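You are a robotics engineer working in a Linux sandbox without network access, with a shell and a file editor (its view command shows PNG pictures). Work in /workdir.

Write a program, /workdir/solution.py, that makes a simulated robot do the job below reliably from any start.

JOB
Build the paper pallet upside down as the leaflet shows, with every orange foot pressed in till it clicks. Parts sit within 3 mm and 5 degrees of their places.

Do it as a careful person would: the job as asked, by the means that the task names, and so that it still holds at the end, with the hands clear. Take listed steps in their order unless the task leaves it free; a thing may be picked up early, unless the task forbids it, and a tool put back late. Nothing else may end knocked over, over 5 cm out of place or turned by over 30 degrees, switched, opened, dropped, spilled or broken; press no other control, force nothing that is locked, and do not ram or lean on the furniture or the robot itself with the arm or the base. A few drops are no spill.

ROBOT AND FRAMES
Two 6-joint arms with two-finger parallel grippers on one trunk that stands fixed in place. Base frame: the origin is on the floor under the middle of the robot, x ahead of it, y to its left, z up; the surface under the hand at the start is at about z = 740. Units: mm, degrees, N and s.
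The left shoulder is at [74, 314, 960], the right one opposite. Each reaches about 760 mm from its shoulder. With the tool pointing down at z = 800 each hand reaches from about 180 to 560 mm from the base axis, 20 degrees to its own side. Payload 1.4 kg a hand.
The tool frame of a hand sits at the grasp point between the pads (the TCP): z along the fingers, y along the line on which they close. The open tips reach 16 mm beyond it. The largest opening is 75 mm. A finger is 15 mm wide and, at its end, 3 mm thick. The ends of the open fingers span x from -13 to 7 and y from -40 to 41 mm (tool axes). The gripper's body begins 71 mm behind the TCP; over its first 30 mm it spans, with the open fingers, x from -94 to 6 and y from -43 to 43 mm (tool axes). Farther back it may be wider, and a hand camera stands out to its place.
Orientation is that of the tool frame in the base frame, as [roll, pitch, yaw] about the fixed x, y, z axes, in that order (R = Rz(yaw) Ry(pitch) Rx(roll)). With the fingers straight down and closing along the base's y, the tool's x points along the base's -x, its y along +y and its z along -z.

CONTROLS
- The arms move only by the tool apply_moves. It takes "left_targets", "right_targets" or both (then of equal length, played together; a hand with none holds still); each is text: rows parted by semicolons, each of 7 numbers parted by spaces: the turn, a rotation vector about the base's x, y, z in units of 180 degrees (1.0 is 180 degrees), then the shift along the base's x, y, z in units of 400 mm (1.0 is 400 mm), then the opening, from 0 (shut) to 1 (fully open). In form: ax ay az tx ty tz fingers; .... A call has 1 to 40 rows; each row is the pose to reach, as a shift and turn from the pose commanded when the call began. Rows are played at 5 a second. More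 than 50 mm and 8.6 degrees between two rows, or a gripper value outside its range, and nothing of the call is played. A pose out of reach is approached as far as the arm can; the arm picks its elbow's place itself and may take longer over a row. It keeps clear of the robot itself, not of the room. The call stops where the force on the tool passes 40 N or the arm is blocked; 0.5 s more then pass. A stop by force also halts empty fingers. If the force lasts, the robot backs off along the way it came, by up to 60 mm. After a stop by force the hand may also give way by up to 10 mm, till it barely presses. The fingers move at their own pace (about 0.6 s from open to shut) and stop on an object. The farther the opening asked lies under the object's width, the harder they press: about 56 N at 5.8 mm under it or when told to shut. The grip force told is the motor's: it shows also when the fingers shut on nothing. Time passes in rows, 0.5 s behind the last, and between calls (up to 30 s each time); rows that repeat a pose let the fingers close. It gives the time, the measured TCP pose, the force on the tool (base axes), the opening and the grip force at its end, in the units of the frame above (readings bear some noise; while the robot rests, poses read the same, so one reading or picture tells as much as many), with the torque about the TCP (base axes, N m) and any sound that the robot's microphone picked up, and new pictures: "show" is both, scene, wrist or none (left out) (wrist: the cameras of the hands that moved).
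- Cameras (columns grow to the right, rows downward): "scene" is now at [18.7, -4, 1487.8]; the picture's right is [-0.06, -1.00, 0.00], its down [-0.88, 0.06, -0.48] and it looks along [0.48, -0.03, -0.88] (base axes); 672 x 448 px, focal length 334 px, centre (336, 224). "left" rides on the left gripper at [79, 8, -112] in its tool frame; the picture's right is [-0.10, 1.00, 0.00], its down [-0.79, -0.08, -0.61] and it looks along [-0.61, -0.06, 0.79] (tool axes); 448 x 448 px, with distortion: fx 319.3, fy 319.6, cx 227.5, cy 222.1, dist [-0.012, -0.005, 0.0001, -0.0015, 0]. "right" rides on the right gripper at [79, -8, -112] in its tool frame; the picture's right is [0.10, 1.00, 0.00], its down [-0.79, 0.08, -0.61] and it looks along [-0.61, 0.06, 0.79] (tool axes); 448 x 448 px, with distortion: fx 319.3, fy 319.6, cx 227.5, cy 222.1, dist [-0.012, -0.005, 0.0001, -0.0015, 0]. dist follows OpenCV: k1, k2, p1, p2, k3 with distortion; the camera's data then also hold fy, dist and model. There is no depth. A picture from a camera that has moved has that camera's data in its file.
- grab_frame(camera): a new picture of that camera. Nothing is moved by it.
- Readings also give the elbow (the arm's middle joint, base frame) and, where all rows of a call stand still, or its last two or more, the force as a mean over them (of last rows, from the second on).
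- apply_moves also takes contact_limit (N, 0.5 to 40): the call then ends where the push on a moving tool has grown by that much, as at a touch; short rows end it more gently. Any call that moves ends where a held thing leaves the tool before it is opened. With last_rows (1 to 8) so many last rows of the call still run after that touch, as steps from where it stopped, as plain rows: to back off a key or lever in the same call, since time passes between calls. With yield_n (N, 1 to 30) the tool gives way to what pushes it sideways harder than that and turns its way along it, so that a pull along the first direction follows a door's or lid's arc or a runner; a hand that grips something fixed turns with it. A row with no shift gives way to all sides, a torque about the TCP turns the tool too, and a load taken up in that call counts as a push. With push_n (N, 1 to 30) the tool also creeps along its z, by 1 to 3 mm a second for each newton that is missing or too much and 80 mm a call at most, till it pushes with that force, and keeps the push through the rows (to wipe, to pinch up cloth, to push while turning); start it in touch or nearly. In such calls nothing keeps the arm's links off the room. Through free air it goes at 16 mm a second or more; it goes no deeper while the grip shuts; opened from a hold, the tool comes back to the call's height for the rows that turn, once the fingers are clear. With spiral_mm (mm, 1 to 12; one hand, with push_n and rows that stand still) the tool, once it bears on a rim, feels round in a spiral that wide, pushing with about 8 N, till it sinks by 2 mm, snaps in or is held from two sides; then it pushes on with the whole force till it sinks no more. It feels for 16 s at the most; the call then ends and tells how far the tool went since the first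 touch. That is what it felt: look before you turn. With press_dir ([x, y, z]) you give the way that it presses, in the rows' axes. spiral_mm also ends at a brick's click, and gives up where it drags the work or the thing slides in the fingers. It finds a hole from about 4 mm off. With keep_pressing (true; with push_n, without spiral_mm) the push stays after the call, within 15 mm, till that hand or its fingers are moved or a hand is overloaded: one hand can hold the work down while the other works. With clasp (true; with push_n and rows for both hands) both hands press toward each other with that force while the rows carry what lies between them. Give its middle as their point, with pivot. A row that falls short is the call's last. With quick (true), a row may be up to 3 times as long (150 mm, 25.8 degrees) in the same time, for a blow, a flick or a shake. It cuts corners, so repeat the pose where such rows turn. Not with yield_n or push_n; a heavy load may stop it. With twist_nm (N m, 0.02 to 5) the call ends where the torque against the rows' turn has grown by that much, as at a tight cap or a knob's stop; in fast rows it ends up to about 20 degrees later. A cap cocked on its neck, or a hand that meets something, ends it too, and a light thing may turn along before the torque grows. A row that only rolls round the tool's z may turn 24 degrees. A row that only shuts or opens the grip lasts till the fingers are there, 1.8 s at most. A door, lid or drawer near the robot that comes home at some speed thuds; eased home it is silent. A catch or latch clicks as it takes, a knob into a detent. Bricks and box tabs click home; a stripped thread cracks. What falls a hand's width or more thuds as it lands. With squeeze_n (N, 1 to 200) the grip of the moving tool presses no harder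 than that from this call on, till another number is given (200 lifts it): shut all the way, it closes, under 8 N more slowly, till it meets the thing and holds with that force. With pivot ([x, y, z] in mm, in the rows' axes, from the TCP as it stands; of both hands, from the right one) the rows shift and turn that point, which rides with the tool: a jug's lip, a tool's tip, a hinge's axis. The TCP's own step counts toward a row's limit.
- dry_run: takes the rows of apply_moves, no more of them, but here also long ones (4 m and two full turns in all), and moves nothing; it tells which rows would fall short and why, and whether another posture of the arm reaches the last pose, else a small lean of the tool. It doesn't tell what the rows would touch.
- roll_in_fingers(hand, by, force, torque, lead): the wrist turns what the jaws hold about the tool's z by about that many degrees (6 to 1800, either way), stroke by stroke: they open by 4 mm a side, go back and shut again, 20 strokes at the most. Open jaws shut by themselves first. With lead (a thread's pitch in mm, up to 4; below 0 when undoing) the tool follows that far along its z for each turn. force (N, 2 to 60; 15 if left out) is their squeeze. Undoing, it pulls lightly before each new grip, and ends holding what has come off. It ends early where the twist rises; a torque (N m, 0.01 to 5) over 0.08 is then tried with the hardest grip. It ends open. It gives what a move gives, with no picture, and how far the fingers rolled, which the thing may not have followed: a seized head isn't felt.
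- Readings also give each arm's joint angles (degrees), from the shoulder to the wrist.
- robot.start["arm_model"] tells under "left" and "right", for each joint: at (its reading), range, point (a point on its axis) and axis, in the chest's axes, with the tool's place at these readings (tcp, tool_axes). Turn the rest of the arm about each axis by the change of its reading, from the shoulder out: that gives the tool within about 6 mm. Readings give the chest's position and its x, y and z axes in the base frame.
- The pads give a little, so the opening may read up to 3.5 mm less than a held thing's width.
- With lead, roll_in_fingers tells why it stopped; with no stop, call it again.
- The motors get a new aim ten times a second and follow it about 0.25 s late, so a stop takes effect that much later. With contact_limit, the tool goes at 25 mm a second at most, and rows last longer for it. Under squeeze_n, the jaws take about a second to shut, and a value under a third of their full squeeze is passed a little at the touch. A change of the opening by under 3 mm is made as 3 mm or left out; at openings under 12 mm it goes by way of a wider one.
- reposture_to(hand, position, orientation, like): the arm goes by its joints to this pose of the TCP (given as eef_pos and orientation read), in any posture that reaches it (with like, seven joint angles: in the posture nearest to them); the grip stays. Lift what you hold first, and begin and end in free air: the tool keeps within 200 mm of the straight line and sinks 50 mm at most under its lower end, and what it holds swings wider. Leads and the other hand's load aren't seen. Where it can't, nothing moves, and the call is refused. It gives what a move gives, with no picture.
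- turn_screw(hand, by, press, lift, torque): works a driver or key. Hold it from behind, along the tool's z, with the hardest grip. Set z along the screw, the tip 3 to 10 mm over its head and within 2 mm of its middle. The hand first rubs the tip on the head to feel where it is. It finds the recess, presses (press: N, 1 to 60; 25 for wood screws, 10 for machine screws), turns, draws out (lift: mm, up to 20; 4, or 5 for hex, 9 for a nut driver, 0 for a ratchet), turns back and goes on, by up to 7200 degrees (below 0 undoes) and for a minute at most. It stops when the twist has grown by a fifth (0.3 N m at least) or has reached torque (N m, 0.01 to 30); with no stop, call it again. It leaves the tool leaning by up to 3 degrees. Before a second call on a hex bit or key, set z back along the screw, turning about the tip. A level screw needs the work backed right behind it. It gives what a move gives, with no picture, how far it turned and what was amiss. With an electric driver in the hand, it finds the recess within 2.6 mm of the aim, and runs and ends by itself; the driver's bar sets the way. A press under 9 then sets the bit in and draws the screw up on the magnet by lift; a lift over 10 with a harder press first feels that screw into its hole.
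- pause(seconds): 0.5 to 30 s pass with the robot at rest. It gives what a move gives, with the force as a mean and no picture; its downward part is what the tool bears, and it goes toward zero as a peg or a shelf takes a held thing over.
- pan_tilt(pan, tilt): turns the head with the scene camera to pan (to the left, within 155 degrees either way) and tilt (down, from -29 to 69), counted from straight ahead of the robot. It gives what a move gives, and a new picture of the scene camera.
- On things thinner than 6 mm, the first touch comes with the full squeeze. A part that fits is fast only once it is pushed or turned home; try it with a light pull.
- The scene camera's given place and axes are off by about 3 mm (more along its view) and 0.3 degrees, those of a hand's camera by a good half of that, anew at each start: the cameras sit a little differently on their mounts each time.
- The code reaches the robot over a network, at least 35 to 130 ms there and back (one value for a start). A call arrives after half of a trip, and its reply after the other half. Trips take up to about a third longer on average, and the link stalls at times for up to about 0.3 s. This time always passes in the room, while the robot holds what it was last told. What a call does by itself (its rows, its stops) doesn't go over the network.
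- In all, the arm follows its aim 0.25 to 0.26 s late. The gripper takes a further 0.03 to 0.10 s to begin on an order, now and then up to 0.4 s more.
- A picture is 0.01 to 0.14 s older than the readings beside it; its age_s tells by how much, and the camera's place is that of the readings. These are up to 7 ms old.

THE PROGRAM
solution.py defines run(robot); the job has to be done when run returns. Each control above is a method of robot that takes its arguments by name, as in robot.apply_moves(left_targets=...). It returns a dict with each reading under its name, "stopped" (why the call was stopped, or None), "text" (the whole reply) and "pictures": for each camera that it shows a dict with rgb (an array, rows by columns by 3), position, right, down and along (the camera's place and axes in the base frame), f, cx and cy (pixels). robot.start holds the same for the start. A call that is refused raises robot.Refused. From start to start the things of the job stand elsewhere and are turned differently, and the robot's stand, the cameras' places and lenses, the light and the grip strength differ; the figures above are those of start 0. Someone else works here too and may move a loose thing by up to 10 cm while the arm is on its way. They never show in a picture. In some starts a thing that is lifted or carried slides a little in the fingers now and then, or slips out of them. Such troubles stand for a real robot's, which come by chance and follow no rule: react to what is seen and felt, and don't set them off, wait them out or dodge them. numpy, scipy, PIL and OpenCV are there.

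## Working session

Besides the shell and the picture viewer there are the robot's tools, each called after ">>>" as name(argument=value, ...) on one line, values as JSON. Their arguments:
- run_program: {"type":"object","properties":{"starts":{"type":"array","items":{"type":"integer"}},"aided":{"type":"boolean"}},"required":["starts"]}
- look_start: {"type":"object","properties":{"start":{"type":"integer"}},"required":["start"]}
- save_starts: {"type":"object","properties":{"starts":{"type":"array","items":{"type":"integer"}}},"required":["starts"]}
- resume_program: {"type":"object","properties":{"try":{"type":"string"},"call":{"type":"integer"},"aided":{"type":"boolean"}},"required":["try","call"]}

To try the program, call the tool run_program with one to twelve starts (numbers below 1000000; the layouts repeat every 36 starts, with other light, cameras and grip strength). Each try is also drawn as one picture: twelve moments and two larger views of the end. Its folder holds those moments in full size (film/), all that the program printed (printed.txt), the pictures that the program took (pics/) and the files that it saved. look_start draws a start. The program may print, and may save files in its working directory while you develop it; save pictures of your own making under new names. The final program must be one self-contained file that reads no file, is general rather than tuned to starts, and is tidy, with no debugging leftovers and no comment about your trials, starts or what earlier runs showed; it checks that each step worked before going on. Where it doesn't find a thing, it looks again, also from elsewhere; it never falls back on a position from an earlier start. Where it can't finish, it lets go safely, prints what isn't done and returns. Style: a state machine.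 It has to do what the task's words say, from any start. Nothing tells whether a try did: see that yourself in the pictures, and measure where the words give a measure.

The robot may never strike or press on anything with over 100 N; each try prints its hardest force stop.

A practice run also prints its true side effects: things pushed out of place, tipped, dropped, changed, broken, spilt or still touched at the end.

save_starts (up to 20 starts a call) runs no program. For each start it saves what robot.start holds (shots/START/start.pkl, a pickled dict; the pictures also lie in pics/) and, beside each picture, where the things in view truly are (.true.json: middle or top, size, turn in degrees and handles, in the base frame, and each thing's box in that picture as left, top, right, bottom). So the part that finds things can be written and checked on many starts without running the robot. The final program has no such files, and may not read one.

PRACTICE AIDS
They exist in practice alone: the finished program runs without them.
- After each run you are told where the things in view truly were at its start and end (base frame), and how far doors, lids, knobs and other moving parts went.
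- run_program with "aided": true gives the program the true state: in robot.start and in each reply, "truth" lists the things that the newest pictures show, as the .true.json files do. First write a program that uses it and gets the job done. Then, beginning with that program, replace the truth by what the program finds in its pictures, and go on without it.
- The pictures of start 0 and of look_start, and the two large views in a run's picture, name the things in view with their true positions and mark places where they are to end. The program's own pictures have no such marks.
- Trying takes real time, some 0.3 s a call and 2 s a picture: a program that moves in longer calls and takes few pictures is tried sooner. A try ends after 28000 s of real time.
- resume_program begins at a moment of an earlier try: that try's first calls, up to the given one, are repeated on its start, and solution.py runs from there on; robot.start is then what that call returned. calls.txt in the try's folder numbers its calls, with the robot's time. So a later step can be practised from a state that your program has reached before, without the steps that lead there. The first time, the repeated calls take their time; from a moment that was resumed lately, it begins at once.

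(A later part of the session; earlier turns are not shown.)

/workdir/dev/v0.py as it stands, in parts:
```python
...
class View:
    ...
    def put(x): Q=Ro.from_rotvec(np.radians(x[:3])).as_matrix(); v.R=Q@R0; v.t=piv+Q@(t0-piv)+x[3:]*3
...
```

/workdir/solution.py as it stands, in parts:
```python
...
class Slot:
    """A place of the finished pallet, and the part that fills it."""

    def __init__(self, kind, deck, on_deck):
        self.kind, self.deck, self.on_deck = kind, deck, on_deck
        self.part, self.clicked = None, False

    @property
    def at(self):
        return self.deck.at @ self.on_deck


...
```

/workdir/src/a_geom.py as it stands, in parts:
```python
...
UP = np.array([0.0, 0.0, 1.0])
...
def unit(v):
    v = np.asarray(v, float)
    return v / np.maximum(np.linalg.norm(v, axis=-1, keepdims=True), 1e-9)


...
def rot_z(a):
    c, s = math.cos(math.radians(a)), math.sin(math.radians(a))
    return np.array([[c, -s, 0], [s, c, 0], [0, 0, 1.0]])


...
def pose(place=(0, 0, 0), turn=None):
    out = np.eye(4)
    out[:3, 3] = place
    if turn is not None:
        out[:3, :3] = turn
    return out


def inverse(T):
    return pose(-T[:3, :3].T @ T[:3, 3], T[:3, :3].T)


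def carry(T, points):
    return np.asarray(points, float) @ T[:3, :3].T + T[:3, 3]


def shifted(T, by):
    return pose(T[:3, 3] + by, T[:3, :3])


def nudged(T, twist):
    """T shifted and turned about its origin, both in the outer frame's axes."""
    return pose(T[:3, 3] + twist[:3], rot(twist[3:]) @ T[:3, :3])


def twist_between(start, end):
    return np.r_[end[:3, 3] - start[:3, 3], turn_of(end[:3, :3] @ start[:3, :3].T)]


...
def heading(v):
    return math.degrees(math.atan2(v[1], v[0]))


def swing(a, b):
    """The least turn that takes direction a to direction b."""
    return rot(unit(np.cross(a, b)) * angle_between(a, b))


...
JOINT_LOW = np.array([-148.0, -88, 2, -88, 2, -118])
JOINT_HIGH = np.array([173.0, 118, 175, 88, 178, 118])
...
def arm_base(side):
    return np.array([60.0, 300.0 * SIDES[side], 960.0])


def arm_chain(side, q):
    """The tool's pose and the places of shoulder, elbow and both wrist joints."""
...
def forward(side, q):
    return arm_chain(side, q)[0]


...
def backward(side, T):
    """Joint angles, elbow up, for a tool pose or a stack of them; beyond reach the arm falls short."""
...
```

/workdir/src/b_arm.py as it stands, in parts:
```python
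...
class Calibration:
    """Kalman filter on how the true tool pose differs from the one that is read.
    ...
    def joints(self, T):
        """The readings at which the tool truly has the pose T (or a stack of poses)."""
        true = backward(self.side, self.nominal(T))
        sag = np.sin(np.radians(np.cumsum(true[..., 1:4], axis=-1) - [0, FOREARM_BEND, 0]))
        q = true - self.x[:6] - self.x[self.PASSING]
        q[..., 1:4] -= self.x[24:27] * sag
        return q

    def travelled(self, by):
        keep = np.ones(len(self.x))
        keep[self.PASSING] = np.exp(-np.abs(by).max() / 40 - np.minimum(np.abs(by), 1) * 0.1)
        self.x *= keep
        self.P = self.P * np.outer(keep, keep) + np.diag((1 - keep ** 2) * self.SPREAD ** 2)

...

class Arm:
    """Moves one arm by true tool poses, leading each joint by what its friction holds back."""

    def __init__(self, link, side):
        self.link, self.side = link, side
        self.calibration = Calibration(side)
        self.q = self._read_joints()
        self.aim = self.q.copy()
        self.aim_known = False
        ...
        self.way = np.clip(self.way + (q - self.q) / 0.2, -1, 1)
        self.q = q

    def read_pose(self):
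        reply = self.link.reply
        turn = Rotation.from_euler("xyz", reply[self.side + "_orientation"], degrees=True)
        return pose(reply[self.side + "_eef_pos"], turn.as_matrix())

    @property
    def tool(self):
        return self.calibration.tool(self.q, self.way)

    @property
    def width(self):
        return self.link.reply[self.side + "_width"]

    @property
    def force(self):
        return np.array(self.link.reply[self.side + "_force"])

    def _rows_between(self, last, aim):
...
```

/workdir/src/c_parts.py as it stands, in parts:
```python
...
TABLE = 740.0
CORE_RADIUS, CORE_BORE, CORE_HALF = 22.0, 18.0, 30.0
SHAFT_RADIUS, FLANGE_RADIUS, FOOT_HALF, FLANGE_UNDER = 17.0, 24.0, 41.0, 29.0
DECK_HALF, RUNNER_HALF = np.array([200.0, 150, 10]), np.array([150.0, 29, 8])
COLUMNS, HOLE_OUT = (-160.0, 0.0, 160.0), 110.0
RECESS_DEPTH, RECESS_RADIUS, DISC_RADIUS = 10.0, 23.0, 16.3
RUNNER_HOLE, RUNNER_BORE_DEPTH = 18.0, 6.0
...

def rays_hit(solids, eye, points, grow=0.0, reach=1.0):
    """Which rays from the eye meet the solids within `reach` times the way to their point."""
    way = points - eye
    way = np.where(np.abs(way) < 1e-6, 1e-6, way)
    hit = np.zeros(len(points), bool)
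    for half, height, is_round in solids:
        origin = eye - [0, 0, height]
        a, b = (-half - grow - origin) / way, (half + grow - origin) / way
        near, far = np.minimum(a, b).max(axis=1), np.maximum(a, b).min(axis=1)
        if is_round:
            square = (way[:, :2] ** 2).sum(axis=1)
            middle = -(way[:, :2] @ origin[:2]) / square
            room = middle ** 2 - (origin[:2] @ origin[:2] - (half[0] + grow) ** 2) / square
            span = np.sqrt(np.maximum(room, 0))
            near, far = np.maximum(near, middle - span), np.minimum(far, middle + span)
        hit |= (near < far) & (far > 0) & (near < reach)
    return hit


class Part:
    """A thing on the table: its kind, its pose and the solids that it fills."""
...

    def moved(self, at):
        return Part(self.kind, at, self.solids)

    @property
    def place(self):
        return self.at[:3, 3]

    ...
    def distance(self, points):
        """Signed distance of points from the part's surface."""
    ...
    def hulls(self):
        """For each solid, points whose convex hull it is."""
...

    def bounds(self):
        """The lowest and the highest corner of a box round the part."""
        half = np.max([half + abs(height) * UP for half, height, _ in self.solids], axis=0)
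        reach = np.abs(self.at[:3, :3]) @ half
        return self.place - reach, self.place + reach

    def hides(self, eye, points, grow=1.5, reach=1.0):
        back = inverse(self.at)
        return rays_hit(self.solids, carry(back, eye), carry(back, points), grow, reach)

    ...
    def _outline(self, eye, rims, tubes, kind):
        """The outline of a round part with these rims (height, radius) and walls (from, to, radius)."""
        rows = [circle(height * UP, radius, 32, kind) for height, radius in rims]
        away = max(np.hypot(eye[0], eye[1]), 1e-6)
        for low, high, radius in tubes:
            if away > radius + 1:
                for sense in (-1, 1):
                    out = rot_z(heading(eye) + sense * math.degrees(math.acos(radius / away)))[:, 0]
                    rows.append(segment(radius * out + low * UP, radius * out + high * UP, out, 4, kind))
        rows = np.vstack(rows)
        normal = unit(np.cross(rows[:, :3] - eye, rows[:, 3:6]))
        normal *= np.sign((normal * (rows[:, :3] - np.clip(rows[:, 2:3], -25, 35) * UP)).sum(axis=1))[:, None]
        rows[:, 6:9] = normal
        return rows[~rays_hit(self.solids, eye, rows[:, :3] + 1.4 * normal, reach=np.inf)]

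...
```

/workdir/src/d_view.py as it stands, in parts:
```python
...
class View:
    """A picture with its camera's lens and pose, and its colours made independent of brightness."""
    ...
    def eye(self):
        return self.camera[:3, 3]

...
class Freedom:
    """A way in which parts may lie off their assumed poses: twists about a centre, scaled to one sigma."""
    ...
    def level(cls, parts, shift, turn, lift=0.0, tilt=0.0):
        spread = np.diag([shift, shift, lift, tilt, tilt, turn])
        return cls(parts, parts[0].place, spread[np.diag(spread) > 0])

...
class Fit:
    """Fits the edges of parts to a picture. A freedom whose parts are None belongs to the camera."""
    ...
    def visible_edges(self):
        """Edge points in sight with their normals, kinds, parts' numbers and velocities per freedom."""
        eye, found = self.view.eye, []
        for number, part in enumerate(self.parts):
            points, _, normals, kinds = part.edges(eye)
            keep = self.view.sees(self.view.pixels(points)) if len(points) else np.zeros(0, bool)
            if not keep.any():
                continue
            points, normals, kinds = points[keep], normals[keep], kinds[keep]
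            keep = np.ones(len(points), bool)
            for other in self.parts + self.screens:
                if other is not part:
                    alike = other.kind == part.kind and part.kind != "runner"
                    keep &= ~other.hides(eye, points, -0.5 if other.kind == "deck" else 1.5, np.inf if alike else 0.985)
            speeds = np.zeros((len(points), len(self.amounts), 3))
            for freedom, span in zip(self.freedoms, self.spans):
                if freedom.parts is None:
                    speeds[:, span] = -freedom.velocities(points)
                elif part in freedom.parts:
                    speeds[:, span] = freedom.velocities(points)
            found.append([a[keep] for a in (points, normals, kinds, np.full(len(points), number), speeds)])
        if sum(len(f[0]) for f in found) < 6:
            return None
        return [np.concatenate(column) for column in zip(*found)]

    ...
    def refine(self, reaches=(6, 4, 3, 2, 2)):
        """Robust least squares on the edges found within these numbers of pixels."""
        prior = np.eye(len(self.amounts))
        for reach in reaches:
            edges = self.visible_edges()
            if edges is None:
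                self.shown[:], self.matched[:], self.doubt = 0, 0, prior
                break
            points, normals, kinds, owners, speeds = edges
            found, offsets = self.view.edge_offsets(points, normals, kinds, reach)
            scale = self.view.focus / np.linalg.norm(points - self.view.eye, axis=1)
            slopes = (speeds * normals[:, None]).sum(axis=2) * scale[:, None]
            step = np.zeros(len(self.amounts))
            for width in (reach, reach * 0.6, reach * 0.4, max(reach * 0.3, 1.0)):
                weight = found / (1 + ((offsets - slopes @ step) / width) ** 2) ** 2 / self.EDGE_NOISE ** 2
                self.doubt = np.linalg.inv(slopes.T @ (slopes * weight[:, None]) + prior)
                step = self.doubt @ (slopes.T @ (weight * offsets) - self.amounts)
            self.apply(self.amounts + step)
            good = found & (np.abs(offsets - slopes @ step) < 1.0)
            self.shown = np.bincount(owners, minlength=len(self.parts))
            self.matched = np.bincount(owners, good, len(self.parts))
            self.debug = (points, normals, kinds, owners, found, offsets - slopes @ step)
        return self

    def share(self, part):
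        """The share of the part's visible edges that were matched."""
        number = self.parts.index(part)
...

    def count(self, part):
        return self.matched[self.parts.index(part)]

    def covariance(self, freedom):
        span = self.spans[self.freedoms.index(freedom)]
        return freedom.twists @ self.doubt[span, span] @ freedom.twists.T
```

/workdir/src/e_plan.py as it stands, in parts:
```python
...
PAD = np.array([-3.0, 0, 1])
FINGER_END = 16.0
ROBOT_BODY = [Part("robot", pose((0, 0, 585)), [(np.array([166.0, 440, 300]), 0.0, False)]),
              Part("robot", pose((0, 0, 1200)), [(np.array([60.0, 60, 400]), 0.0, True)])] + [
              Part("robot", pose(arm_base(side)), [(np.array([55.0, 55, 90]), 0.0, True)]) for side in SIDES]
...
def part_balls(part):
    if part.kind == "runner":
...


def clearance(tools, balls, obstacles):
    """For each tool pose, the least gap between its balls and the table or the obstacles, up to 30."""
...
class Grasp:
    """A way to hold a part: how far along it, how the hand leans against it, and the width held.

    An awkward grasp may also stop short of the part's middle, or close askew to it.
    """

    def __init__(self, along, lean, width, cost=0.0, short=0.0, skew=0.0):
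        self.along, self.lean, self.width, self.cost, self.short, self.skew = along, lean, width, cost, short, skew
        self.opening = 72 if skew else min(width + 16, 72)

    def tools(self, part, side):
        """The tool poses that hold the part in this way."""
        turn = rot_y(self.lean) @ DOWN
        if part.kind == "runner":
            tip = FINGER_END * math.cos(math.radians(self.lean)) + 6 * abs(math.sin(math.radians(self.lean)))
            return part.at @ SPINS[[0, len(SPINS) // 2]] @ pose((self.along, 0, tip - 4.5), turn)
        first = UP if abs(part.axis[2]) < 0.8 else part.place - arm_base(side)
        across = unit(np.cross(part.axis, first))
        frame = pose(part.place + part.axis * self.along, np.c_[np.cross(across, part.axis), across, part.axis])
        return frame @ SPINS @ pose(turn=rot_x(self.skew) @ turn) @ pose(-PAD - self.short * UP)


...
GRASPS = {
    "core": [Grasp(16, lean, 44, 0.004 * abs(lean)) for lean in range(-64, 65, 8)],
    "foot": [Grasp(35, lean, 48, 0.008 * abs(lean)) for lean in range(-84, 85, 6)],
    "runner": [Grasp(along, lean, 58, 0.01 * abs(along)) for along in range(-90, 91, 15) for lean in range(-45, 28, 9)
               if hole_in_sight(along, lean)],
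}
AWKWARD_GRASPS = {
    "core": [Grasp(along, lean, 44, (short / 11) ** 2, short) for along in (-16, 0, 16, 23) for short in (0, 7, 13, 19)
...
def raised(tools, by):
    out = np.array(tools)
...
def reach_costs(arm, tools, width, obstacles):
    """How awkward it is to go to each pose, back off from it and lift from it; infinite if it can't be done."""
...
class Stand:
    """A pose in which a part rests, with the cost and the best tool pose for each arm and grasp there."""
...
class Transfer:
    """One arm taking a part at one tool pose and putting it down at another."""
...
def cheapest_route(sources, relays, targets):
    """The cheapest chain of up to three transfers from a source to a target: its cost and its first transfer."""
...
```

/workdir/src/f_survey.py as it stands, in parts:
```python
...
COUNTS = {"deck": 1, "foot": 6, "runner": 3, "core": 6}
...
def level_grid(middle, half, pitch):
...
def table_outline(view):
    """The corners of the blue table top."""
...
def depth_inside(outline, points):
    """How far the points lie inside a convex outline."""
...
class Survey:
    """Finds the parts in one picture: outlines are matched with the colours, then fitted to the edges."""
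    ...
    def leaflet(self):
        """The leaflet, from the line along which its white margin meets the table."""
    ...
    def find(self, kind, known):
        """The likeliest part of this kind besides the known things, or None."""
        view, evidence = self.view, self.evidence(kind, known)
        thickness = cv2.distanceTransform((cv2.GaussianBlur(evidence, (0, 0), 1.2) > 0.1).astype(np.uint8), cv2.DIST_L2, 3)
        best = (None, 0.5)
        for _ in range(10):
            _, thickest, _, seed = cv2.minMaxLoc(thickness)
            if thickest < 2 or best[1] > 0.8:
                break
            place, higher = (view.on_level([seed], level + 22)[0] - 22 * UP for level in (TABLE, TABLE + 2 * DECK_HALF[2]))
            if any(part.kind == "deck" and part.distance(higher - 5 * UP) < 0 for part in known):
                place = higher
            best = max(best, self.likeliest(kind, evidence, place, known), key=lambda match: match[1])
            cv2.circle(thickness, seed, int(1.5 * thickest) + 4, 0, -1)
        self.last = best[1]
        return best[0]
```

```bash
cd /workdir && cat $(ls -d runs/014*)/log.txt 2>/dev/null || for d in runs/014*; do cat $d/log.txt; done
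```

```text
pose (570, 60, 900) [25.79 53.09 39.86 56.11 89.19 -0.01]
(25, 0.8, 3, 1) mean [-0.53  2.65 -6.7 ] sd [0.05 0.15 0.18 0.17 0.07 0.12 0.89 0.25 2.06]
(25, 0.8, 6, 1) mean [ 0.02  2.43 -4.92] sd [0.02 0.24 0.66 0.41 0.05 0.07 0.96 0.45 2.83]
(25, 0.8, 12, 1) mean [-0.8   3.24 -6.68] sd [0.08 0.28 0.61 0.41 0.09 0.05 0.88 0.74 2.06]
(40, 1.5, 6, 1) mean [-2.47  1.22 -9.16] sd [0.08 0.11 0.16 0.12 0.16 0.14 0.42 1.08 0.8 ]
(25, 0.4, 6, 3) mean [-0.65  2.48 -6.95] sd [0.06 0.28 0.49 0.39 0.09 0.09 0.63 0.4  2.84]
pose (330, 150, 900) [28.7  18.63 94.85 67.11 90.3  -0.4 ]
(25, 0.8, 3, 1) mean [-0.2  -1.28 -1.69] sd [0.05 0.04 0.08 0.1  0.05 0.08 0.29 0.3  0.22]
(25, 0.8, 6, 1) mean [ 0.06 -1.19 -2.09] sd [0.08 0.13 0.18 0.19 0.11 0.13 0.32 0.25 0.29]
(25, 0.8, 12, 1) mean [-0.72  0.04 -2.89] sd [0.07 0.24 0.24 0.16 0.09 0.16 0.61 0.69 0.83]
(40, 1.5, 6, 1) mean [-0.7  -1.39 -2.25] sd [0.07 0.16 0.18 0.14 0.17 0.08 0.3  0.51 0.48]
(25, 0.4, 6, 3) mean [-0.02 -0.42 -2.07] sd [0.05 0.17 0.22 0.15 0.07 0.12 0.66 0.45 0.6 ]
pose (600, 0, 900) [28.98 48.59 57.65 25.85 90.    0.19]
(25, 0.8, 3, 1) mean [-1.35 -2.41  1.41] sd [0.07 0.11 0.31 0.23 0.11 0.1  0.65 0.94 0.95]
(25, 0.8, 6, 1) mean [-1.33 -2.65  0.64] sd [0.08 0.12 0.4  0.36 0.14 0.07 0.3  0.73 1.95]
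(25, 0.8, 12, 1) mean [-1.11 -3.22  0.62] sd [0.1  0.19 0.34 0.3  0.13 0.11 0.56 0.67 0.83]
(40, 1.5, 6, 1) mean [-2.41 -4.45  1.64] sd [0.06 0.17 0.32 0.23 0.06 0.09 0.45 0.46 0.73]
(25, 0.4, 6, 3) mean [-0.24 -1.52  1.49] sd [0.06 0.12 0.39 0.32 0.07 0.04 0.57 0.5  0.72]
pose (570, 60, 900) [25.55 53.69 39.74 56.46 89.57 -0.22]
(25, 0.8, 3, 1) mean [-0.44  0.49 -3.4 ] sd [0.04 0.18 0.33 0.24 0.09 0.06 0.51 0.56 1.74]
(25, 0.8, 6, 1) mean [-0.44  0.09 -2.82] sd [0.1  0.25 0.75 0.49 0.1  0.07 0.89 0.88 2.86]
(25, 0.8, 12, 1) mean [-1.09  0.68 -4.09] sd [0.09 0.15 0.44 0.21 0.15 0.07 1.05 0.56 1.32]
(40, 1.5, 6, 1) mean [-1.7  -0.67 -4.53] sd [0.04 0.21 0.46 0.35 0.12 0.12 0.34 0.49 1.24]
(25, 0.4, 6, 3) mean [-0.14  0.99 -2.24] sd [0.05 0.25 0.46 0.35 0.11 0.08 0.41 0.53 1.76]
pose (330, 150, 900) [28.77 17.96 94.54 67.64 90.   -0.53]
(25, 0.8, 3, 1) mean [ 0.52 -1.08 -2.62] sd [0.1  0.14 0.09 0.09 0.16 0.17 0.29 0.47 0.52]
(25, 0.8, 6, 1) mean [ 0.36 -1.94 -2.6 ] sd [0.1  0.22 0.2  0.12 0.1  0.11 0.49 0.8  0.46]
(25, 0.8, 12, 1) mean [-0.02 -2.15 -3.74] sd [0.14 0.13 0.22 0.22 0.14 0.14 0.3  0.81 1.06]
(40, 1.5, 6, 1) mean [ 0.29 -1.15 -2.76] sd [0.06 0.05 0.15 0.18 0.05 0.09 0.16 0.56 0.56]
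(25, 0.4, 6, 3) mean [ 0.03 -1.1  -3.07] sd [0.09 0.1  0.3  0.25 0.09 0.06 0.95 0.74 1.15]
pose (600, 0, 900) [28.76 47.86 59.24 24.96 89.56 -0.04]
(25, 0.8, 3, 1) mean [-1.13 -3.26 -0.48] sd [0.08 0.12 0.34 0.15 0.13 0.08 0.9  1.17 1.27]
(25, 0.8, 6, 1) mean [-1.01 -3.03 -0.69] sd [0.07 0.24 0.41 0.25 0.08 0.08 0.77 0.49 0.79]
(25, 0.8, 12, 1) mean [-1.18 -3.06 -1.22] sd [0.09 0.25 0.2  0.24 0.1  0.07 0.88 0.86 1.67]
(40, 1.5, 6, 1) mean [-2.64 -5.13 -1.15] sd [0.08 0.12 0.26 0.22 0.07 0.07 1.01 0.52 0.53]
(25, 0.4, 6, 3) mean [-0.42 -2.51 -1.33] sd [0.06 0.11 0.34 0.34 0.1  0.1  0.43 0.59 0.78]
pose (570, 60, 900) [25.79 53.09 39.86 56.11 89.19 -0.01]
(25, 0.8, 3, 1) mean [-0.53  2.65 -6.7 ] sd [0.05 0.15 0.18 0.17 0.07 0.12 0.89 0.25 2.06]
(25, 0.8, 6, 1) mean [ 0.02  2.43 -4.92] sd [0.02 0.24 0.66 0.41 0.05 0.07 0.96 0.45 2.83]
(25, 0.8, 12, 1) mean [-0.8   3.24 -6.68] sd [0.08 0.28 0.61 0.41 0.09 0.05 0.88 0.74 2.06]
(40, 1.5, 6, 1) mean [-2.47  1.22 -9.16] sd [0.08 0.11 0.16 0.12 0.16 0.14 0.42 1.08 0.8 ]
(25, 0.4, 6, 3) mean [-0.65  2.48 -6.95] sd [0.06 0.28 0.49 0.39 0.09 0.09 0.63 0.4  2.84]
pose (330, 150, 900) [28.7  18.63 94.85 67.11 90.3  -0.4 ]
(25, 0.8, 3, 1) mean [-0.2  -1.28 -1.69] sd [0.05 0.04 0.08 0.1  0.05 0.08 0.29 0.3  0.22]
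(25, 0.8, 6, 1) mean [ 0.06 -1.19 -2.09] sd [0.08 0.13 0.18 0.19 0.11 0.13 0.32 0.25 0.29]
(25, 0.8, 12, 1) mean [-0.72  0.04 -2.89] sd [0.07 0.24 0.24 0.16 0.09 0.16 0.61 0.69 0.83]
(40, 1.5, 6, 1) mean [-0.7  -1.39 -2.25] sd [0.07 0.16 0.18 0.14 0.17 0.08 0.3  0.51 0.48]
(25, 0.4, 6, 3) mean [-0.02 -0.42 -2.07] sd [0.05 0.17 0.22 0.15 0.07 0.12 0.66 0.45 0.6 ]
pose (600, 0, 900) [28.98 48.59 57.65 25.85 90.    0.19]
(25, 0.8, 3, 1) mean [-1.35 -2.41  1.41] sd [0.07 0.11 0.31 0.23 0.11 0.1  0.65 0.94 0.95]
(25, 0.8, 6, 1) mean [-1.33 -2.65  0.64] sd [0.08 0.12 0.4  0.36 0.14 0.07 0.3  0.73 1.95]
(25, 0.8, 12, 1) mean [-1.11 -3.22  0.62] sd [0.1  0.19 0.34 0.3  0.13 0.11 0.56 0.67 0.83]
(40, 1.5, 6, 1) mean [-2.41 -4.45  1.64] sd [0.06 0.17 0.32 0.23 0.06 0.09 0.45 0.46 0.73]
(25, 0.4, 6, 3) mean [-0.24 -1.52  1.49] sd [0.06 0.12 0.39 0.32 0.07 0.04 0.57 0.5  0.72]
```

```bash
cd /workdir && python - <<'E'
def sub(p,*pairs):
    s=open(p).read()
    for a,b in zip(pairs[::2],pairs[1::2]):
        assert a in s,(p,a); s=s.replace(a,b)
    open(p,'w').write(s)
sub('src/c_parts.py',
'''def rays_hit(solids, eye, points, grow=0.0, reach=1.0):
    """Which rays from the eye meet the solids within `reach` times the way to their point."""
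    way = points - eye
''','''def rays_hit(solids, eye, points, grow=0.0, beyond=np.inf):
    """Which rays from the eye meet the solids, no farther than so much beyond their point."""
    way = points - eye
    reach = 1 + beyond / np.linalg.norm(way, axis=1)
''',
'''def hides(self, eye, points, grow=1.5, reach=1.0):''','''def hides(self, eye, points, grow, beyond):''',
'carry(back, points), grow, reach)','carry(back, points), grow, beyond)',
'1.4 * normal, reach=np.inf)]','1.4 * normal)]',
'''    def moved(self, at):
        return Part(self.kind, at, self.solids)

''','',
'''    def bounds(self):''','''    @property
    def bottom(self):
        return min(hull[:, 2].min() for hull in self.hulls())

    def bounds(self):''')
sub('src/d_view.py','np.inf if alike else 0.985)','np.inf if alike else -2.5)',
'''offsets - slopes @ step)
        return self''','''offsets - slopes @ step)  #DEV
        return self''',
'''    def count(self, part):
        return self.matched[self.parts.index(part)]
''','''    def count(self, part):
        return self.matched[self.parts.index(part)]

    def contradicts(self, part):
        """Whether much of the part should be in sight, and isn't there."""
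        return self.shown[self.parts.index(part)] >= 25 and self.share(part) < 0.35
''')
sub('src/f_survey.py','        self.last = best[1]\n','        self.last = best[1]  #DEV\n')
sub('src/e_plan.py',
'''    def __init__(self, along, lean, width, cost=0.0, short=0.0, skew=0.0):
        self.along, self.lean, self.width, self.cost, self.short, self.skew = along, lean, width, cost, short, skew
        self.opening = 72 if skew else min(width + 16, 72)
''','''    def __init__(self, along, lean, width, cost=0.0, short=0.0, skew=0.0):
        self.along, self.lean, self.width, self.cost, self.short, self.skew = along, lean, width, cost, short, skew
        self.opening = 72 if skew else min(width + 16, 72) if width else 0
        self.point = PAD + short * UP if width else np.array([-6 * np.sign(lean), 0, FINGER_END])
''',
'''    An awkward grasp may also stop short of the part's middle, or close askew to it.
''','''    An awkward grasp may also stop short of the part's middle, or close askew to it.
    With no width, it is a touch with the tips of the shut fingers.
''',
'pose(-PAD - self.short * UP)','pose(-self.point)',
'''    "core": [Grasp(16, lean, 44, 0.004 * abs(lean)) for lean in range(-64, 65, 8)],
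    "foot": [Grasp(35, lean, 48, 0.008 * abs(lean)) for lean in range(-84, 85, 6)],
''','''    "core": [Grasp(16, lean, 44, 0.004 * abs(lean)) for lean in range(-64, 65, 8)]
            + [Grasp(21, lean, 44, 0.5 + (short / 11) ** 2, short) for lean in (-56, -62, -66, -69) for short in (7, 13, 19)],
    "foot": [Grasp(35, lean, 48, 0.008 * abs(lean)) for lean in range(-84, 85, 6)],
''',
'''AWKWARD_GRASPS = {''','''PRESSES = [Grasp(FOOT_HALF, lean, 0) for lean in range(-60, 31, 6)]
AWKWARD_GRASPS = {''')
s=open('src/b_arm.py').read()
i=s.index('class Arm:')
s=s[:i]+'''class Mishap(Exception):
    """A step did not go as meant."""


class Link:
    """The robot's controls, with the last readings and all that was heard."""

    def __init__(self, robot):
        self.robot, self.reply, self.sounds, self.arms = robot, robot.start, [], []

    def call(self, name, **arguments):
        reply = getattr(self.robot, name)(**arguments)
        logcall(name, arguments, reply)  #DEV
        if reply.get("heard"):
            self.sounds.append(str(reply["heard"]))
        if "left_eef_pos" in reply:
            self.reply = reply
            for arm in self.arms:
                arm.refresh()
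        return reply

    def view(self, camera):
        return View(self.call("grab_frame", camera=camera)["pictures"][camera])


class Arm:
    """Moves one arm by true tool poses, leading each joint by what its friction holds back."""

    STIFFNESS = np.array([80.0, 80, 80, 40, 40, 40])

    def __init__(self, link, side):
        self.link, self.side = link, side
        self.calibration = Calibration(side)
        self.q = self._read_joints()
        self.aim, self.aim_known = self.q.copy(), True
        self.way = np.zeros(6)
        self.bias = np.array([0, -0.2, -0.1, -0.1, 0, 0])
        self.drag = np.array([0.45, 1.2, 0.8, 0.8, 0.65, 0.6])
        self.opening = 75.0
        link.arms.append(self)

    def _read_joints(self):
        return np.delete(np.array(self.link.reply[self.side + "_joint angles"], float), 2)

    def refresh(self):
        """Takes the joints from the pose reading, which is finer than the joint readings."""
        read = self._read_joints()
        fine = backward(self.side, self.read_pose())
        q = np.clip(fine, read - 0.06, read + 0.06) if np.all(np.abs(fine - read) < 1) else read
        self.calibration.travelled(np.where(np.abs(q - self.q) > 0.1, q - self.q, 0))
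        self.way = np.clip(self.way + (q - self.q) / 0.2, -1, 1)
        self.q = q

    def read_pose(self):
        reply = self.link.reply
        turn = Rotation.from_euler("xyz", reply[self.side + "_orientation"], degrees=True)
        return pose(reply[self.side + "_eef_pos"], turn.as_matrix())

    @property
    def tool(self):
        return self.calibration.tool(self.q, self.way)

    @property
    def width(self):
        return self.link.reply[self.side + "_width"]

    @property
    def force(self):
        return np.array(self.link.reply[self.side + "_force"])

    def _rows_between(self, last, aim):
        count = 1
        while True:
            rows = [last + (aim - last) * k / count for k in range(count + 1)]
            poses = [forward(self.side, row) for row in rows]
            steps = np.array([twist_between(a, b) for a, b in zip(poses, poses[1:])])
            excess = max(np.linalg.norm(steps[:, :3], axis=1).max() / 48, np.linalg.norm(steps[:, 3:], axis=1).max() / 8.4)
            if excess <= 1:
                return rows[1:]
            count = max(count + 1, int(count * excess))

    def play(self, aims, **options):
        """Plays joint aims as rows."""
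        rows = [row for last, aim in zip([self.aim] + list(aims), aims) for row in self._rows_between(last, aim)]
        for first in range(0, len(rows), 40):
            batch, origin = rows[first:first + 40], forward(self.side, self.aim)
            steps = [twist_between(origin, forward(self.side, aim)) for aim in batch]
            text = "; ".join(" ".join("%.5f" % v for v in (*s[3:] / 180, *s[:3] / 400, self.opening / 75)) for s in steps)
            reply = self.link.call("apply_moves", **{self.side + "_targets": text}, **options)
            self.aim = batch[-1]
            if reply["stopped"] or any("out of reach" in key for key in reply):
                self.aim, self.aim_known = self.q + self.bias, False
                raise Mishap("the %s arm stopped: %s" % (self.side, reply["stopped"] or "out of reach"))

    def lead(self, q):
        """How far each joint's aim has to run ahead of it; the shoulder rubs harder the more it bears."""
        out = np.linalg.norm(arm_chain(self.side, q)[1][3, :2] - arm_base(self.side)[:2])
        return self.drag * [1, max(out, 230) / 340, 1, 1, 1, 1]

    def follow(self, path, rest=1, free=True):
        """Leads the joints through these angles; in free air it learns from where they come to rest."""
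        play = self.calibration.BACKLASH
        aims, last, way = [], self.q - play * self.way, self.way * 0.6
        for q in path:
            moving = np.abs(q - last) > 0.08
            way, last = np.where(moving, np.sign(q - last), way), np.where(moving, q, last)
            aims.append(np.clip(last + self.bias + way * (self.lead(q) + play), JOINT_LOW + 0.3, JOINT_HIGH - 0.3))
        self.play(aims + aims[-1:] * rest)
        if free and self.aim_known:
            miss = np.where(np.abs(way) == 1, np.clip(last + way * play - self.q, -1, 1), 0)
            self.bias += 0.3 * miss
            self.drag = np.clip(self.drag + 0.08 * way * miss, 0.2, 1.8)
        elif free:
            self.aim, self.aim_known = self.q + self.bias + way * self.lead(self.q), True

    def line(self, start, goal, step):
        """Joint angles along the straight way between two tool poses."""
        twist = twist_between(start, goal)
        count = int(max(np.linalg.norm(twist[:3]), 4 * np.linalg.norm(twist[3:])) / step) + 1
        return list(self.calibration.joints(np.array([nudged(start, twist * k / count) for k in range(1, count + 1)])))

    def glide(self, goal, step=12.0, free=True):
        self.follow(self.line(self.tool, goal, step), free=free)

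    def descend(self, goal, height):
        """Comes down to a pose from this height, each time in the same way, so that its miss repeats."""
        top = raised(goal, height)
        rise = self.line(self.tool, raised(self.tool, max(0.0, top[2, 3] - self.tool[2, 3])), 12)
        way_down = self.line(top, goal, 3.5)
        start = self.calibration.joints(top)
        still = np.abs(way_down[-1] - start) < 0.4
        aside = start - 0.8 * still * np.where(way_down[-1] - start < -0.05, -1, 1)
        self.follow(rise + [aside, aside, start] + way_down, free=False)

    def bearing(self, force):
        """The change of the joints' aims that makes the tool bear down with this force where it stands."""
        here = forward(self.side, self.q)
        rises = np.array([forward(self.side, self.q + step)[2, 3] - here[2, 3] for step in np.eye(6) * 0.01])
        return np.degrees(-force * rises / 1000 / math.radians(0.01) / self.STIFFNESS)

    def grip(self, opening, rows=4, **options):
        self.opening = opening
        self.play([self.aim] * rows, **options)
'''
open('src/b_arm.py','w').write(s)
E
cat > src/g_pallet.py <<'E'


# ------------------------------------------------------------------ pallet

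STEPS = ("core", "runner", "foot")
HOLES = [(x, y) for x in COLUMNS for y in (-HOLE_OUT, HOLE_OUT)]
CORE_SEAT = DECK_HALF[2] - RECESS_DEPTH + CORE_HALF
RUNNER_SEAT = CORE_SEAT + CORE_HALF - RUNNER_BORE_DEPTH + RUNNER_HALF[2]
FOOT_SEAT = RUNNER_SEAT + RUNNER_HALF[2] - FLANGE_UNDER
LET_GO = {"core": 0.0, "runner": 0.0, "foot": 38.0}
FIRST_TOUCH = {"core": RECESS_DEPTH, "runner": RUNNER_BORE_DEPTH, "foot": FOOT_HALF + FLANGE_UNDER - LET_GO["foot"]}


class Slot:
    """A place of the finished pallet, and the part that fills it."""

    def __init__(self, kind, deck, on_deck):
        self.kind, self.deck, self.on_deck = kind, deck, on_deck
        self.part, self.clicked, self.presses = None, False, 0

    @property
    def at(self):
        return self.deck.at @ self.on_deck

    @property
    def release(self):
        """The pose in which the hand lets the part go."""
        return raised(self.at, LET_GO[self.kind])

    def fill(self, part):
        self.part, self.clicked, self.presses = part, False, 0


def pallet_slots(deck):
    return ([Slot("core", deck, pose((x, y, CORE_SEAT))) for x, y in HOLES]
            + [Slot("runner", deck, pose((x, 0, RUNNER_SEAT), rot_z(90))) for x in COLUMNS]
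            + [Slot("foot", deck, pose((x, y, FOOT_SEAT))) for x, y in HOLES])


def nearest_pose(part, at):
    """Of the poses that look just like `at`, the one nearest to the part's own."""
    if part.kind in ("deck", "runner"):
        return at if at[:3, 0] @ part.at[:3, 0] > 0 else at @ pose(turn=rot_z(180))
    return pose(at[:3, 3], swing(part.axis, at[:3, 2]) @ part.at[:3, :3])


class World:
    """What is known of the table: its outline, the leaflet, the deck, the parts and the pallet's slots."""

    def __init__(self):
        self.outline = self.leaflet = self.deck = None
        self.parts, self.slots = [], []
        self.scene_error = np.eye(4)

    @property
    def things(self):
        return [thing for thing in (self.deck, self.leaflet) if thing] + self.parts

    def seated(self):
        return [slot.part for slot in self.slots if slot.part]

    def loose(self, kind=None):
        return [part for part in self.parts if part not in self.seated() and kind in (None, part.kind)]

    def missing(self, kind):
        return COUNTS[kind] - sum(part.kind == kind for part in self.parts)

    def forget(self, part):
        self.parts.remove(part)
        for slot in self.slots:
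            if slot.part is part:
                slot.fill(None)

    def discover(self, view):
        """Finds table, leaflet and deck in a picture of the scene camera, and how that camera sits."""
        self.outline = table_outline(view)
        if self.outline is None:
            return False
        survey = Survey(view, self.outline)
        self.leaflet = survey.leaflet()
        self.deck = survey.find("deck", self.things)
        if self.deck:
            given = view.camera
            mount = Freedom(None, view.eye, np.diag([2.5, 2.5, 4, 0.25, 0.25, 0.25]))
            Fit(view, [self.deck], [mount, Freedom.level([self.deck], 20, 2)]).refine((3, 2, 2))
            self.scene_error, view.camera = inverse(given) @ view.camera, given
            self.slots = pallet_slots(self.deck)
        return self.deck is not None

    def follow_deck(self, survey):
        """Notices if the deck has been moved; tells whether it was found."""
        deck, riders = Part("deck", self.deck.at), self.seated()
        fit = Fit(survey.view, [deck], [Freedom.level([deck], 4, 1.5)], self.parts).refine((4, 3, 2, 2))
        if fit.share(deck) < 0.55:
            deck = survey.find("deck", [thing for thing in self.things if thing not in [self.deck] + riders])
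            if deck is None:
                return False
        motion = nearest_pose(self.deck, deck.at) @ inverse(self.deck.at)
        corners = self.deck.hulls()[0]
        say("deck", np.abs(carry(motion, corners) - corners).max(), fit.share(fit.parts[0]))  #DEV
        if np.abs(carry(motion, corners) - corners).max() > 1.5:
            for thing in [self.deck] + riders:
                thing.at = motion @ thing.at
        return True

    def follow_parts(self, view):
        """Fits the known parts to a picture, and forgets those that aren't where they were."""
        for part in self.loose() + self.seated():
            at, seated = part.at, part in self.seated()
            fit = Fit(view, [part], [Freedom.level([part], 1.5 if seated else 4, 4)], self.things).refine((3, 2, 2))
            if seated:
                part.at = at
            if fit.contradicts(part) if seated else fit.share(part) < 0.6:
                say("lost", part.kind, at[:3, 3], seated, fit.shown, fit.matched)  #DEV
                self.forget(part)

    def seek_parts(self, survey):
        for kind in ("foot", "runner", "core"):
            while self.missing(kind):
                part = survey.find(kind, self.things)
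                if part is None:
                    break
                say("found", part.kind, part.place, part.axis, round(survey.last, 2))  #DEV
                self.parts.append(part)

    def update(self, view):
        """Brings all up to date from a picture of the scene camera; tells whether the deck was found."""
        if self.deck is None and not self.discover(view):
            return False
        view.camera = view.camera @ self.scene_error
        survey = Survey(view, self.outline)
        if not self.follow_deck(survey):
            return False
        self.follow_parts(view)
        self.seek_parts(survey)
        return True
E
cat > src/h_planner.py <<'E'


# ---------------------------------------------------------------- planning

RELAY_COST = 0.9
DECK_SHIFT = 40.0


class Planner:
    """Chooses the next transfer: straight to a slot, by way of a free spot, or to get at a part."""

    def __init__(self, arms, world):
        self.arms, self.world = arms, world
        self.fetched = []

    def stand(self, part, things, cost=0.0, grasps=None):
        obstacles = [thing for thing in things if thing is not part] + ROBOT_BODY
        return Stand(part, self.arms, grasps or GRASPS[part.kind], obstacles, cost)

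    def target(self, slot, things):
        """The stand in a slot. A foot is held so that the camera sees its end and the hole."""
        stand = self.stand(Part(slot.kind, slot.release), things)
        if slot.kind == "foot":
            stand.costs += [np.inf if not -57 < grasp.lean < 15 else 0.04 * max(grasp.lean + 6, 0) for _, grasp in stand.options]
        return stand

    def free_spots(self, things, room):
        """Spots of the table with this much room round them, the roomiest of each patch, with their room."""
        spots = []
        for corner in [np.array([x, y, TABLE]) for x in (300, 440, 580) for y in range(-600, 601, 150)]:
            patch = level_grid(corner, 70, 14).reshape(-1, 3)
            gaps = np.min([thing.distance(patch + 15 * UP) for thing in things + ROBOT_BODY], axis=0)
            gaps = np.minimum(gaps, depth_inside(self.world.outline, patch) - 30)
            best = (np.minimum(gaps, room + 40) - 0.05 * np.linalg.norm(patch - corner, axis=1)).argmax()
            if gaps[best] > room:
                spots.append((patch[best], gaps[best]))
        return spots

    def relays(self, kind):
        """Stands in which the part is upright and can be taken afresh, also by the other arm."""
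        deck, things = self.world.deck, self.world.things
        height = {"core": CORE_HALF, "runner": RUNNER_HALF[2], "foot": FOOT_HALF}[kind]
        lanes = [(a + b) / 2 for a, b in zip(COLUMNS, COLUMNS[1:])]
        poses = [(deck.at @ pose((x, y, DECK_HALF[2] + height), rot_z(90)), 0.3 * (kind == "foot"))
                 for x in lanes for y in ((0,) if kind == "runner" else (-90, 0, 90))]
        if kind != "runner":
            poses += [(pose(spot + height * UP), 0.3 * math.exp((50 - gap) / 20))
                      for spot, gap in self.free_spots(things, 50) if abs(spot[1]) < 520]
        others = [thing for thing in things if thing is not deck]
        return [self.stand(Part(kind, at), things, RELAY_COST + cost) for at, cost in poses
                if clearance(raised(at, 15)[None], part_balls(Part(kind, at)), others)[0] > 12]

    def route(self, parts, slots):
        """The cost and the first transfer of the best route from one of these parts to one of these slots."""
        things = self.world.things
        targets = [self.target(slot, things) for slot in slots]
        if slots[0].kind == "runner":
            targets = [max(targets, key=lambda target: target.costs.min() - 0.001 * target.part.place[1])]
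        sources = [self.stand(part, things, part.failures) for part in parts]
        sources = [source for source in sources if np.isfinite(source.costs).any()]
        cost, first = cheapest_route(sources, [], targets)
        if sources and cost > 2 * RELAY_COST + 1:
            cost, first = cheapest_route(sources, self.relays(slots[0].kind), targets)
        if first:
            first.slot = next((slot for slot in slots if np.allclose(slot.release, first.goal)), None)
        return cost, first

    def fetch(self, part, things, away_from=None):
        """The transfer that sets the part down, lying or standing as it does, where it is easy to take; or None."""
        others = [thing for thing in things if thing is not part]
        stand = Stand(part, self.arms, AWKWARD_GRASPS[part.kind], things + ROBOT_BODY)
        spots = self.free_spots(others, 60 if part.kind == "runner" else 48)
        spots = [(spot, gap) for spot, gap in spots if away_from is None or np.linalg.norm(spot - away_from) > 200]
        if not spots:
            return None
        turns = [rot_z(turn) @ part.at[:3, :3] for turn in range(0, 360, 20)]
        goals = np.array([pose(spot + (part.place[2] - part.bottom) * UP, turn) for spot, _ in spots for turn in turns])
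        room = np.repeat([math.exp((48 - gap) / 20) for _, gap in spots], len(turns))
        room[clearance(raised(goals, 8), part_balls(part), others) < 0] = np.inf
        best = None
        for option in [option for option in np.argsort(stand.costs)[:12] if np.isfinite(stand.costs[option])]:
            (arm, grasp), take = stand.options[option], stand.tools[option]
            puts, out = goals @ inverse(part.at) @ take, (goals[:, :3, 3] - arm_base(arm.side))[:, :2]
            handy = ((np.linalg.norm(out, axis=1) - 400) / 130) ** 2 + 0.4 * (1 + (unit(out) * goals[:, :2, 2]).sum(axis=1))
            costs = stand.costs[option] + 0.5 * reach_costs(arm, puts, grasp.opening, others + ROBOT_BODY) + room + handy
            if costs.min() < (best.cost if best else np.inf):
                best = Transfer(part, arm, grasp, take, puts[costs.argmin()], costs.min())
                best.goal = goals[costs.argmin()]
        return best

    def ways_to_fetch(self, part):
        """Costs and transfers that bring a part within easy reach, or clear a neighbour out of its way."""
        things, fetch = self.world.things, self.fetch(part, self.world.things)
        again = 2.5 * self.fetched.count(part) + part.failures
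        ways = [(fetch.cost + again, fetch)] if fetch else []
        if not fetch or fetch.cost + again > 4:
            others = [other for other in self.world.loose() if 0 < np.linalg.norm(other.place - part.place) < 230]
            for other in sorted(others, key=lambda other: np.linalg.norm(other.place - part.place))[:3]:
                fetch = self.fetch(other, things, part.place)
                if fetch:
                    freed = self.fetch(part, [thing for thing in things if thing is not other])
                    own = 0.5 * fetch.cost + 2.5 * self.fetched.count(other) + other.failures
                    ways.append((own + again + (freed.cost if freed else 12), fetch))
        return ways

    def walled_in(self):
        """The loose feet that would be much harder to take once cores and runners stand on the deck."""
        world = self.world
        fixed = [thing for thing in world.things if thing.kind not in STEPS] + ROBOT_BODY
        built = [Part(slot.kind, slot.at) for slot in world.slots]

        def cost(foot, obstacles):
            return min(Stand(foot, self.arms, AWKWARD_GRASPS["foot"], obstacles + [foot]).costs.min(), 20)

        return [foot for foot in world.loose("foot") if world.deck.distance(foot.place) < 130 and foot not in self.fetched
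                and cost(foot, fixed + built) > max(cost(foot, fixed) + 0.7, 1.8)]

    def next_transfer(self, slots):
        """What to move next so that one of these slots gets filled, or None."""
        ways = [] if self.world.seated() else [way for foot in self.walled_in() for way in self.ways_to_fetch(foot)]
        ways = [way for way in ways if way[0] < 10]
        if not ways:
            parts = self.world.loose(slots[0].kind)
            ways = [self.route(parts, slots)]
            if ways[0][0] > 6.5:
                ways += [(cost + 3.5, fetch) for part in parts for cost, fetch in self.ways_to_fetch(part)]
        cost, best = min(ways, key=lambda way: way[0])
        return best if np.isfinite(cost) else None

    def hardest_slot(self, deck):
        """The cost of the hardest slot with the deck lying so."""
        things, worst = [deck] + [thing for thing in self.world.things if thing.kind == "leaflet"], 0.0
        for slot in pallet_slots(deck):
            worst = max(worst, min(self.target(slot, things).costs.min(), 20))
            things.append(Part(slot.kind, slot.at))
        return worst

    def deck_shift(self):
        """If a slot is hardly within reach: the pull at one of the deck's holes that helps most; else None."""
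        deck = self.world.deck
        others = [thing for thing in self.world.things if thing is not deck] + ROBOT_BODY
        least, best = self.hardest_slot(deck) - 0.7, None
        for x, y in HOLES if least > 1.6 else ():
            way = unit(deck.at[:3, :3] @ [x, y, 0])
            moved = Part("deck", shifted(deck.at, DECK_SHIFT * way))
            crowding = sum(2.0 for other in self.world.parts if min(moved.distance(hull).min() for hull in other.hulls()) < 3)
            if min(other.distance(moved.hulls()[0]).min() for other in others if other.kind not in STEPS) < 5:
                continue
            cost = self.hardest_slot(moved) + crowding
            hole = Part("foot", deck.at @ pose((x, y, -FOOT_HALF - 3)))
            stand = Stand(hole, self.arms, [grasp for grasp in PRESSES if abs(grasp.lean) < 20], others)
            option = stand.costs.argmin()
            if cost < least and np.isfinite(stand.costs[option]):
                hook = stand.tools[option]
                least, best = cost, Transfer(deck, *stand.options[option], hook, shifted(hook, (DECK_SHIFT + 11) * way), cost)
        return best

    def press(self, slot):
        """The arm and the tool pose with which to press a foot, or None."""
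        stand = self.stand(slot.part, self.world.things, grasps=PRESSES)
        option = stand.costs.argmin()
        return (stand.options[option][0], stand.tools[option]) if np.isfinite(stand.costs[option]) else None
E
cat > dev/lib.py <<'E'
import glob,pickle,sys,json
for f in sorted(glob.glob('/workdir/src/*.py')): exec(compile(open(f).read(),f,'exec'))
np.set_printoptions(precision=2,suppress=True,linewidth=160)
VERB=False
def say(*a):
    if VERB: print(*a)
E
cat > dev/p2.py <<'E'
exec(open('/workdir/dev/lib.py').read()); import time
D=pickle.load(open('data/worlds.pkl','rb')); SC=pickle.load(open('data/scenes.pkl','rb'))
class A:
    def __init__(s,side): s.side=side; s.calibration=Calibration(side)
arms=[A('left'),A('right')]
def world(s):
    W=[Part(*p) for p in D[s][0]]
    for p in W[1:]:
        t=min([t for t in SC[s]['truth'] if p.kind in t['name']],key=lambda t:np.linalg.norm(p.place-t['centre'])); p.at[:2,3]=t['centre'][:2]
    w=World(); w.leaflet,w.deck,w.parts,w.outline=W[0],W[1],W[2:],D[s][1]; w.slots=pallet_slots(w.deck); return w
for s in [int(a) for a in sys.argv[1:] if a.isdigit()]:
    t0=time.time(); w=world(s); P=Planner(arms,w); out=['h%.1f'%P.hardest_slot(w.deck)]
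    t=P.deck_shift()
    if t:
        d=unit(t.put[:3,3]-t.take[:3,3])*DECK_SHIFT; w.deck.at=shifted(w.deck.at,d); out.append('SHIFT%s %.1f'%(d[:2].round(),t.cost))
    for n in range(32):
        free=[x for x in w.slots if x.part is None]
        if not free: break
        free=[x for x in free if x.kind==free[0].kind]
        t=P.next_transfer(free)
        if not t: out.append('STUCK %s %s'%(free[0].kind,[(*p.place[:2].round().tolist(),round(heading(p.axis))) for p in w.loose(free[0].kind)])); break
        g=t.grasp; fetch=g not in GRASPS[t.part.kind]
        if fetch: P.fetched.append(t.part); out.append('[%d:%s%s(%d,%d)a%dl%ds%dk%d:%.1f]'%(n,t.part.kind[0],t.arm.side[0].upper(),*t.part.place[:2],g.along,g.lean,g.short,g.skew,t.cost) if t.cost>2.3 or n<6 else '+')
        elif t.cost>3.9 or t.part.kind!='foot' and (t.cost>1.9 or not t.slot): out.append('%s%s%d%s:%.1f'%(t.part.kind[0],t.arm.side[0].upper(),g.lean,'' if t.slot else '^',t.cost))
        t.part.at=t.slot.at if t.slot else t.goal
        if t.slot:
            t.slot.part=t.part
            if t.slot.kind=='foot' and not P.press(t.slot): out.append('NOPRESS')
    print(s,'%.0fs'%(time.time()-t0),n,' '.join(out),flush=True)
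E
export OMP_NUM_THREADS=1 OPENBLAS_NUM_THREADS=1; (timeout 560 python dev/p2.py $(seq 0 17) > /tmp/p_a.txt 2>&1 & timeout 560 python dev/p2.py $(seq 18 35) > /tmp/p_b.txt 2>&1; wait); cat /tmp/p_a.txt /tmp/p_b.txt | cut -c1-330
```

```text
0 8s 20 h0.4 + [14:fL(764,421)a35l36s11k-18:2.9] [17:fL(764,262)a35l36s6k-34:3.5]
1 6s 7 h0.4 [0:fL(671,154)a35l-132s0k-18:2.7] + STUCK core [(816.0, 311.0, 0)]
2 6s 31 h0.4 + + + + + + + + + + + + + + + + + + + + + + + +
3 5s 31 h0.3 + + + + + + + + + + + + + + + + + + + + + + + +
4 11s 22 h0.5 [0:fL(666,158)a-20l60s11k-34:5.9] cL-48^:2.1 fL-72^:4.5 +
5 12s 21 h0.2 cL32:1.9 + + +
6 11s 20 h0.3 + + +
7 7s 20 h0.3 + +
8 14s 24 h0.7 [0:fL(731,102)a-20l-132s11k18:4.5] cL-48^:2.1 rR-45:2.2 fL-72^:4.5 fL-72^:4.6 + + [22:fL(707,313)a35l-132s6k34:3.7]
9 7s 19 h0.2 cR-56:2.3 +
10 6s 19 h0.6 cL-62:4.3 rR-45:3.2 fL30^:4.2 +
11 5s 19 h0.3 fL-72^:4.7 +
12 11s 31 h0.2 [0:fL(622,92)a35l60s0k0:1.7] + + + + + + + + + + + + + + + + + + + + + + +
13 18s 24 h0.4 cL-62:3.9 + + fL-78^:4.9 + + [21:fL(691,218)a35l72s11k0:2.9]
14 22s 19 h0.4 cR-56:1.9 + + + [16:fL(682,297)a8l84s11k0:2.5] STUCK foot [(761.0, 372.0, 100)]
15 8s 20 h20.0 SHIFT[-35.  20.] 0.7 rR-18^:2.9 rL-45:2.0 + [18:fL(672,397)a8l-132s6k18:2.3]
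16 11s 21 h0.5 cR-56:2.6 rR-45:2.5 + + + +
17 6s 20 h2.7 SHIFT[-35. -20.] 0.7 cR-48:2.1 rR-45:2.1 rR-18:2.0 fL-60^:3.9 fL-66^:4.3 + +
18 5s 21 h0.5 cL-32^:1.5 fL30^:4.0 fL-72^:4.4 + [19:fL(772,206)a-20l-144s11k18:5.6]
19 7s 20 h0.4 cR-56:3.2 + [18:fL(762,357)a-20l-132s11k0:3.8]
20 8s 21 h0.2 cR-56:2.5 fL-78^:5.0 [18:fL(666,378)a8l84s11k0:2.4]
21 5s 18 h0.2
22 14s 20 h0.3 fL36^:4.4 + + fL-54:4.0 STUCK foot [(458.0, 267.0, 0)]
23 9s 20 h20.0 SHIFT[-34. -21.] 0.9 rR-45:2.2 fL-78^:4.5 + + +
24 10s 21 h20.0 SHIFT[-34.  21.] 0.8 rR-45:3.0 + + +
25 3s 9 h0.2 cL8^:1.1 STUCK runner [(354.0, -230.0, 0)]
26 11s 19 h0.3 + +
27 7s 20 h20.0 SHIFT[34. 20.] 0.5 cL8^:1.2 +
28 9s 20 h0.5 [0:fL(684,204)a-20l-120s6k0:2.4] rR-45:2.6 fL36^:4.2 + +
29 8s 21 h0.3 fL-72^:4.5 + +
30 9s 21 h0.3 cL-56:4.3 fL-54:4.4 fL-66^:4.3 fL-66^:4.5 + +
31 7s 18 h0.3 cL-56:2.1 rR-27:2.9
32 9s 21 h0.4 [0:fR(686,0)a35l36s11k0:2.4] cL-40^:1.7 +
33 15s 23 h0.4 [0:fL(679,219)a35l84s11k0:3.5] rR-45:2.8 + [17:fL(693,340)a8l96s11k0:2.8] [20:fL(695,432)a35l36s6k-34:3.3]
34 12s 20 h0.3 rR-45:1.9 + [16:fL(622,27)a35l-132s6k18:2.3] [18:fL(736,411)a35l-120s11k34:4.9]
35 14s 23 h0.4 [0:fL(682,303)a35l48s0k0:1.8] + [19:fL(569,647)a35l-120s6k-18:2.6] +
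```

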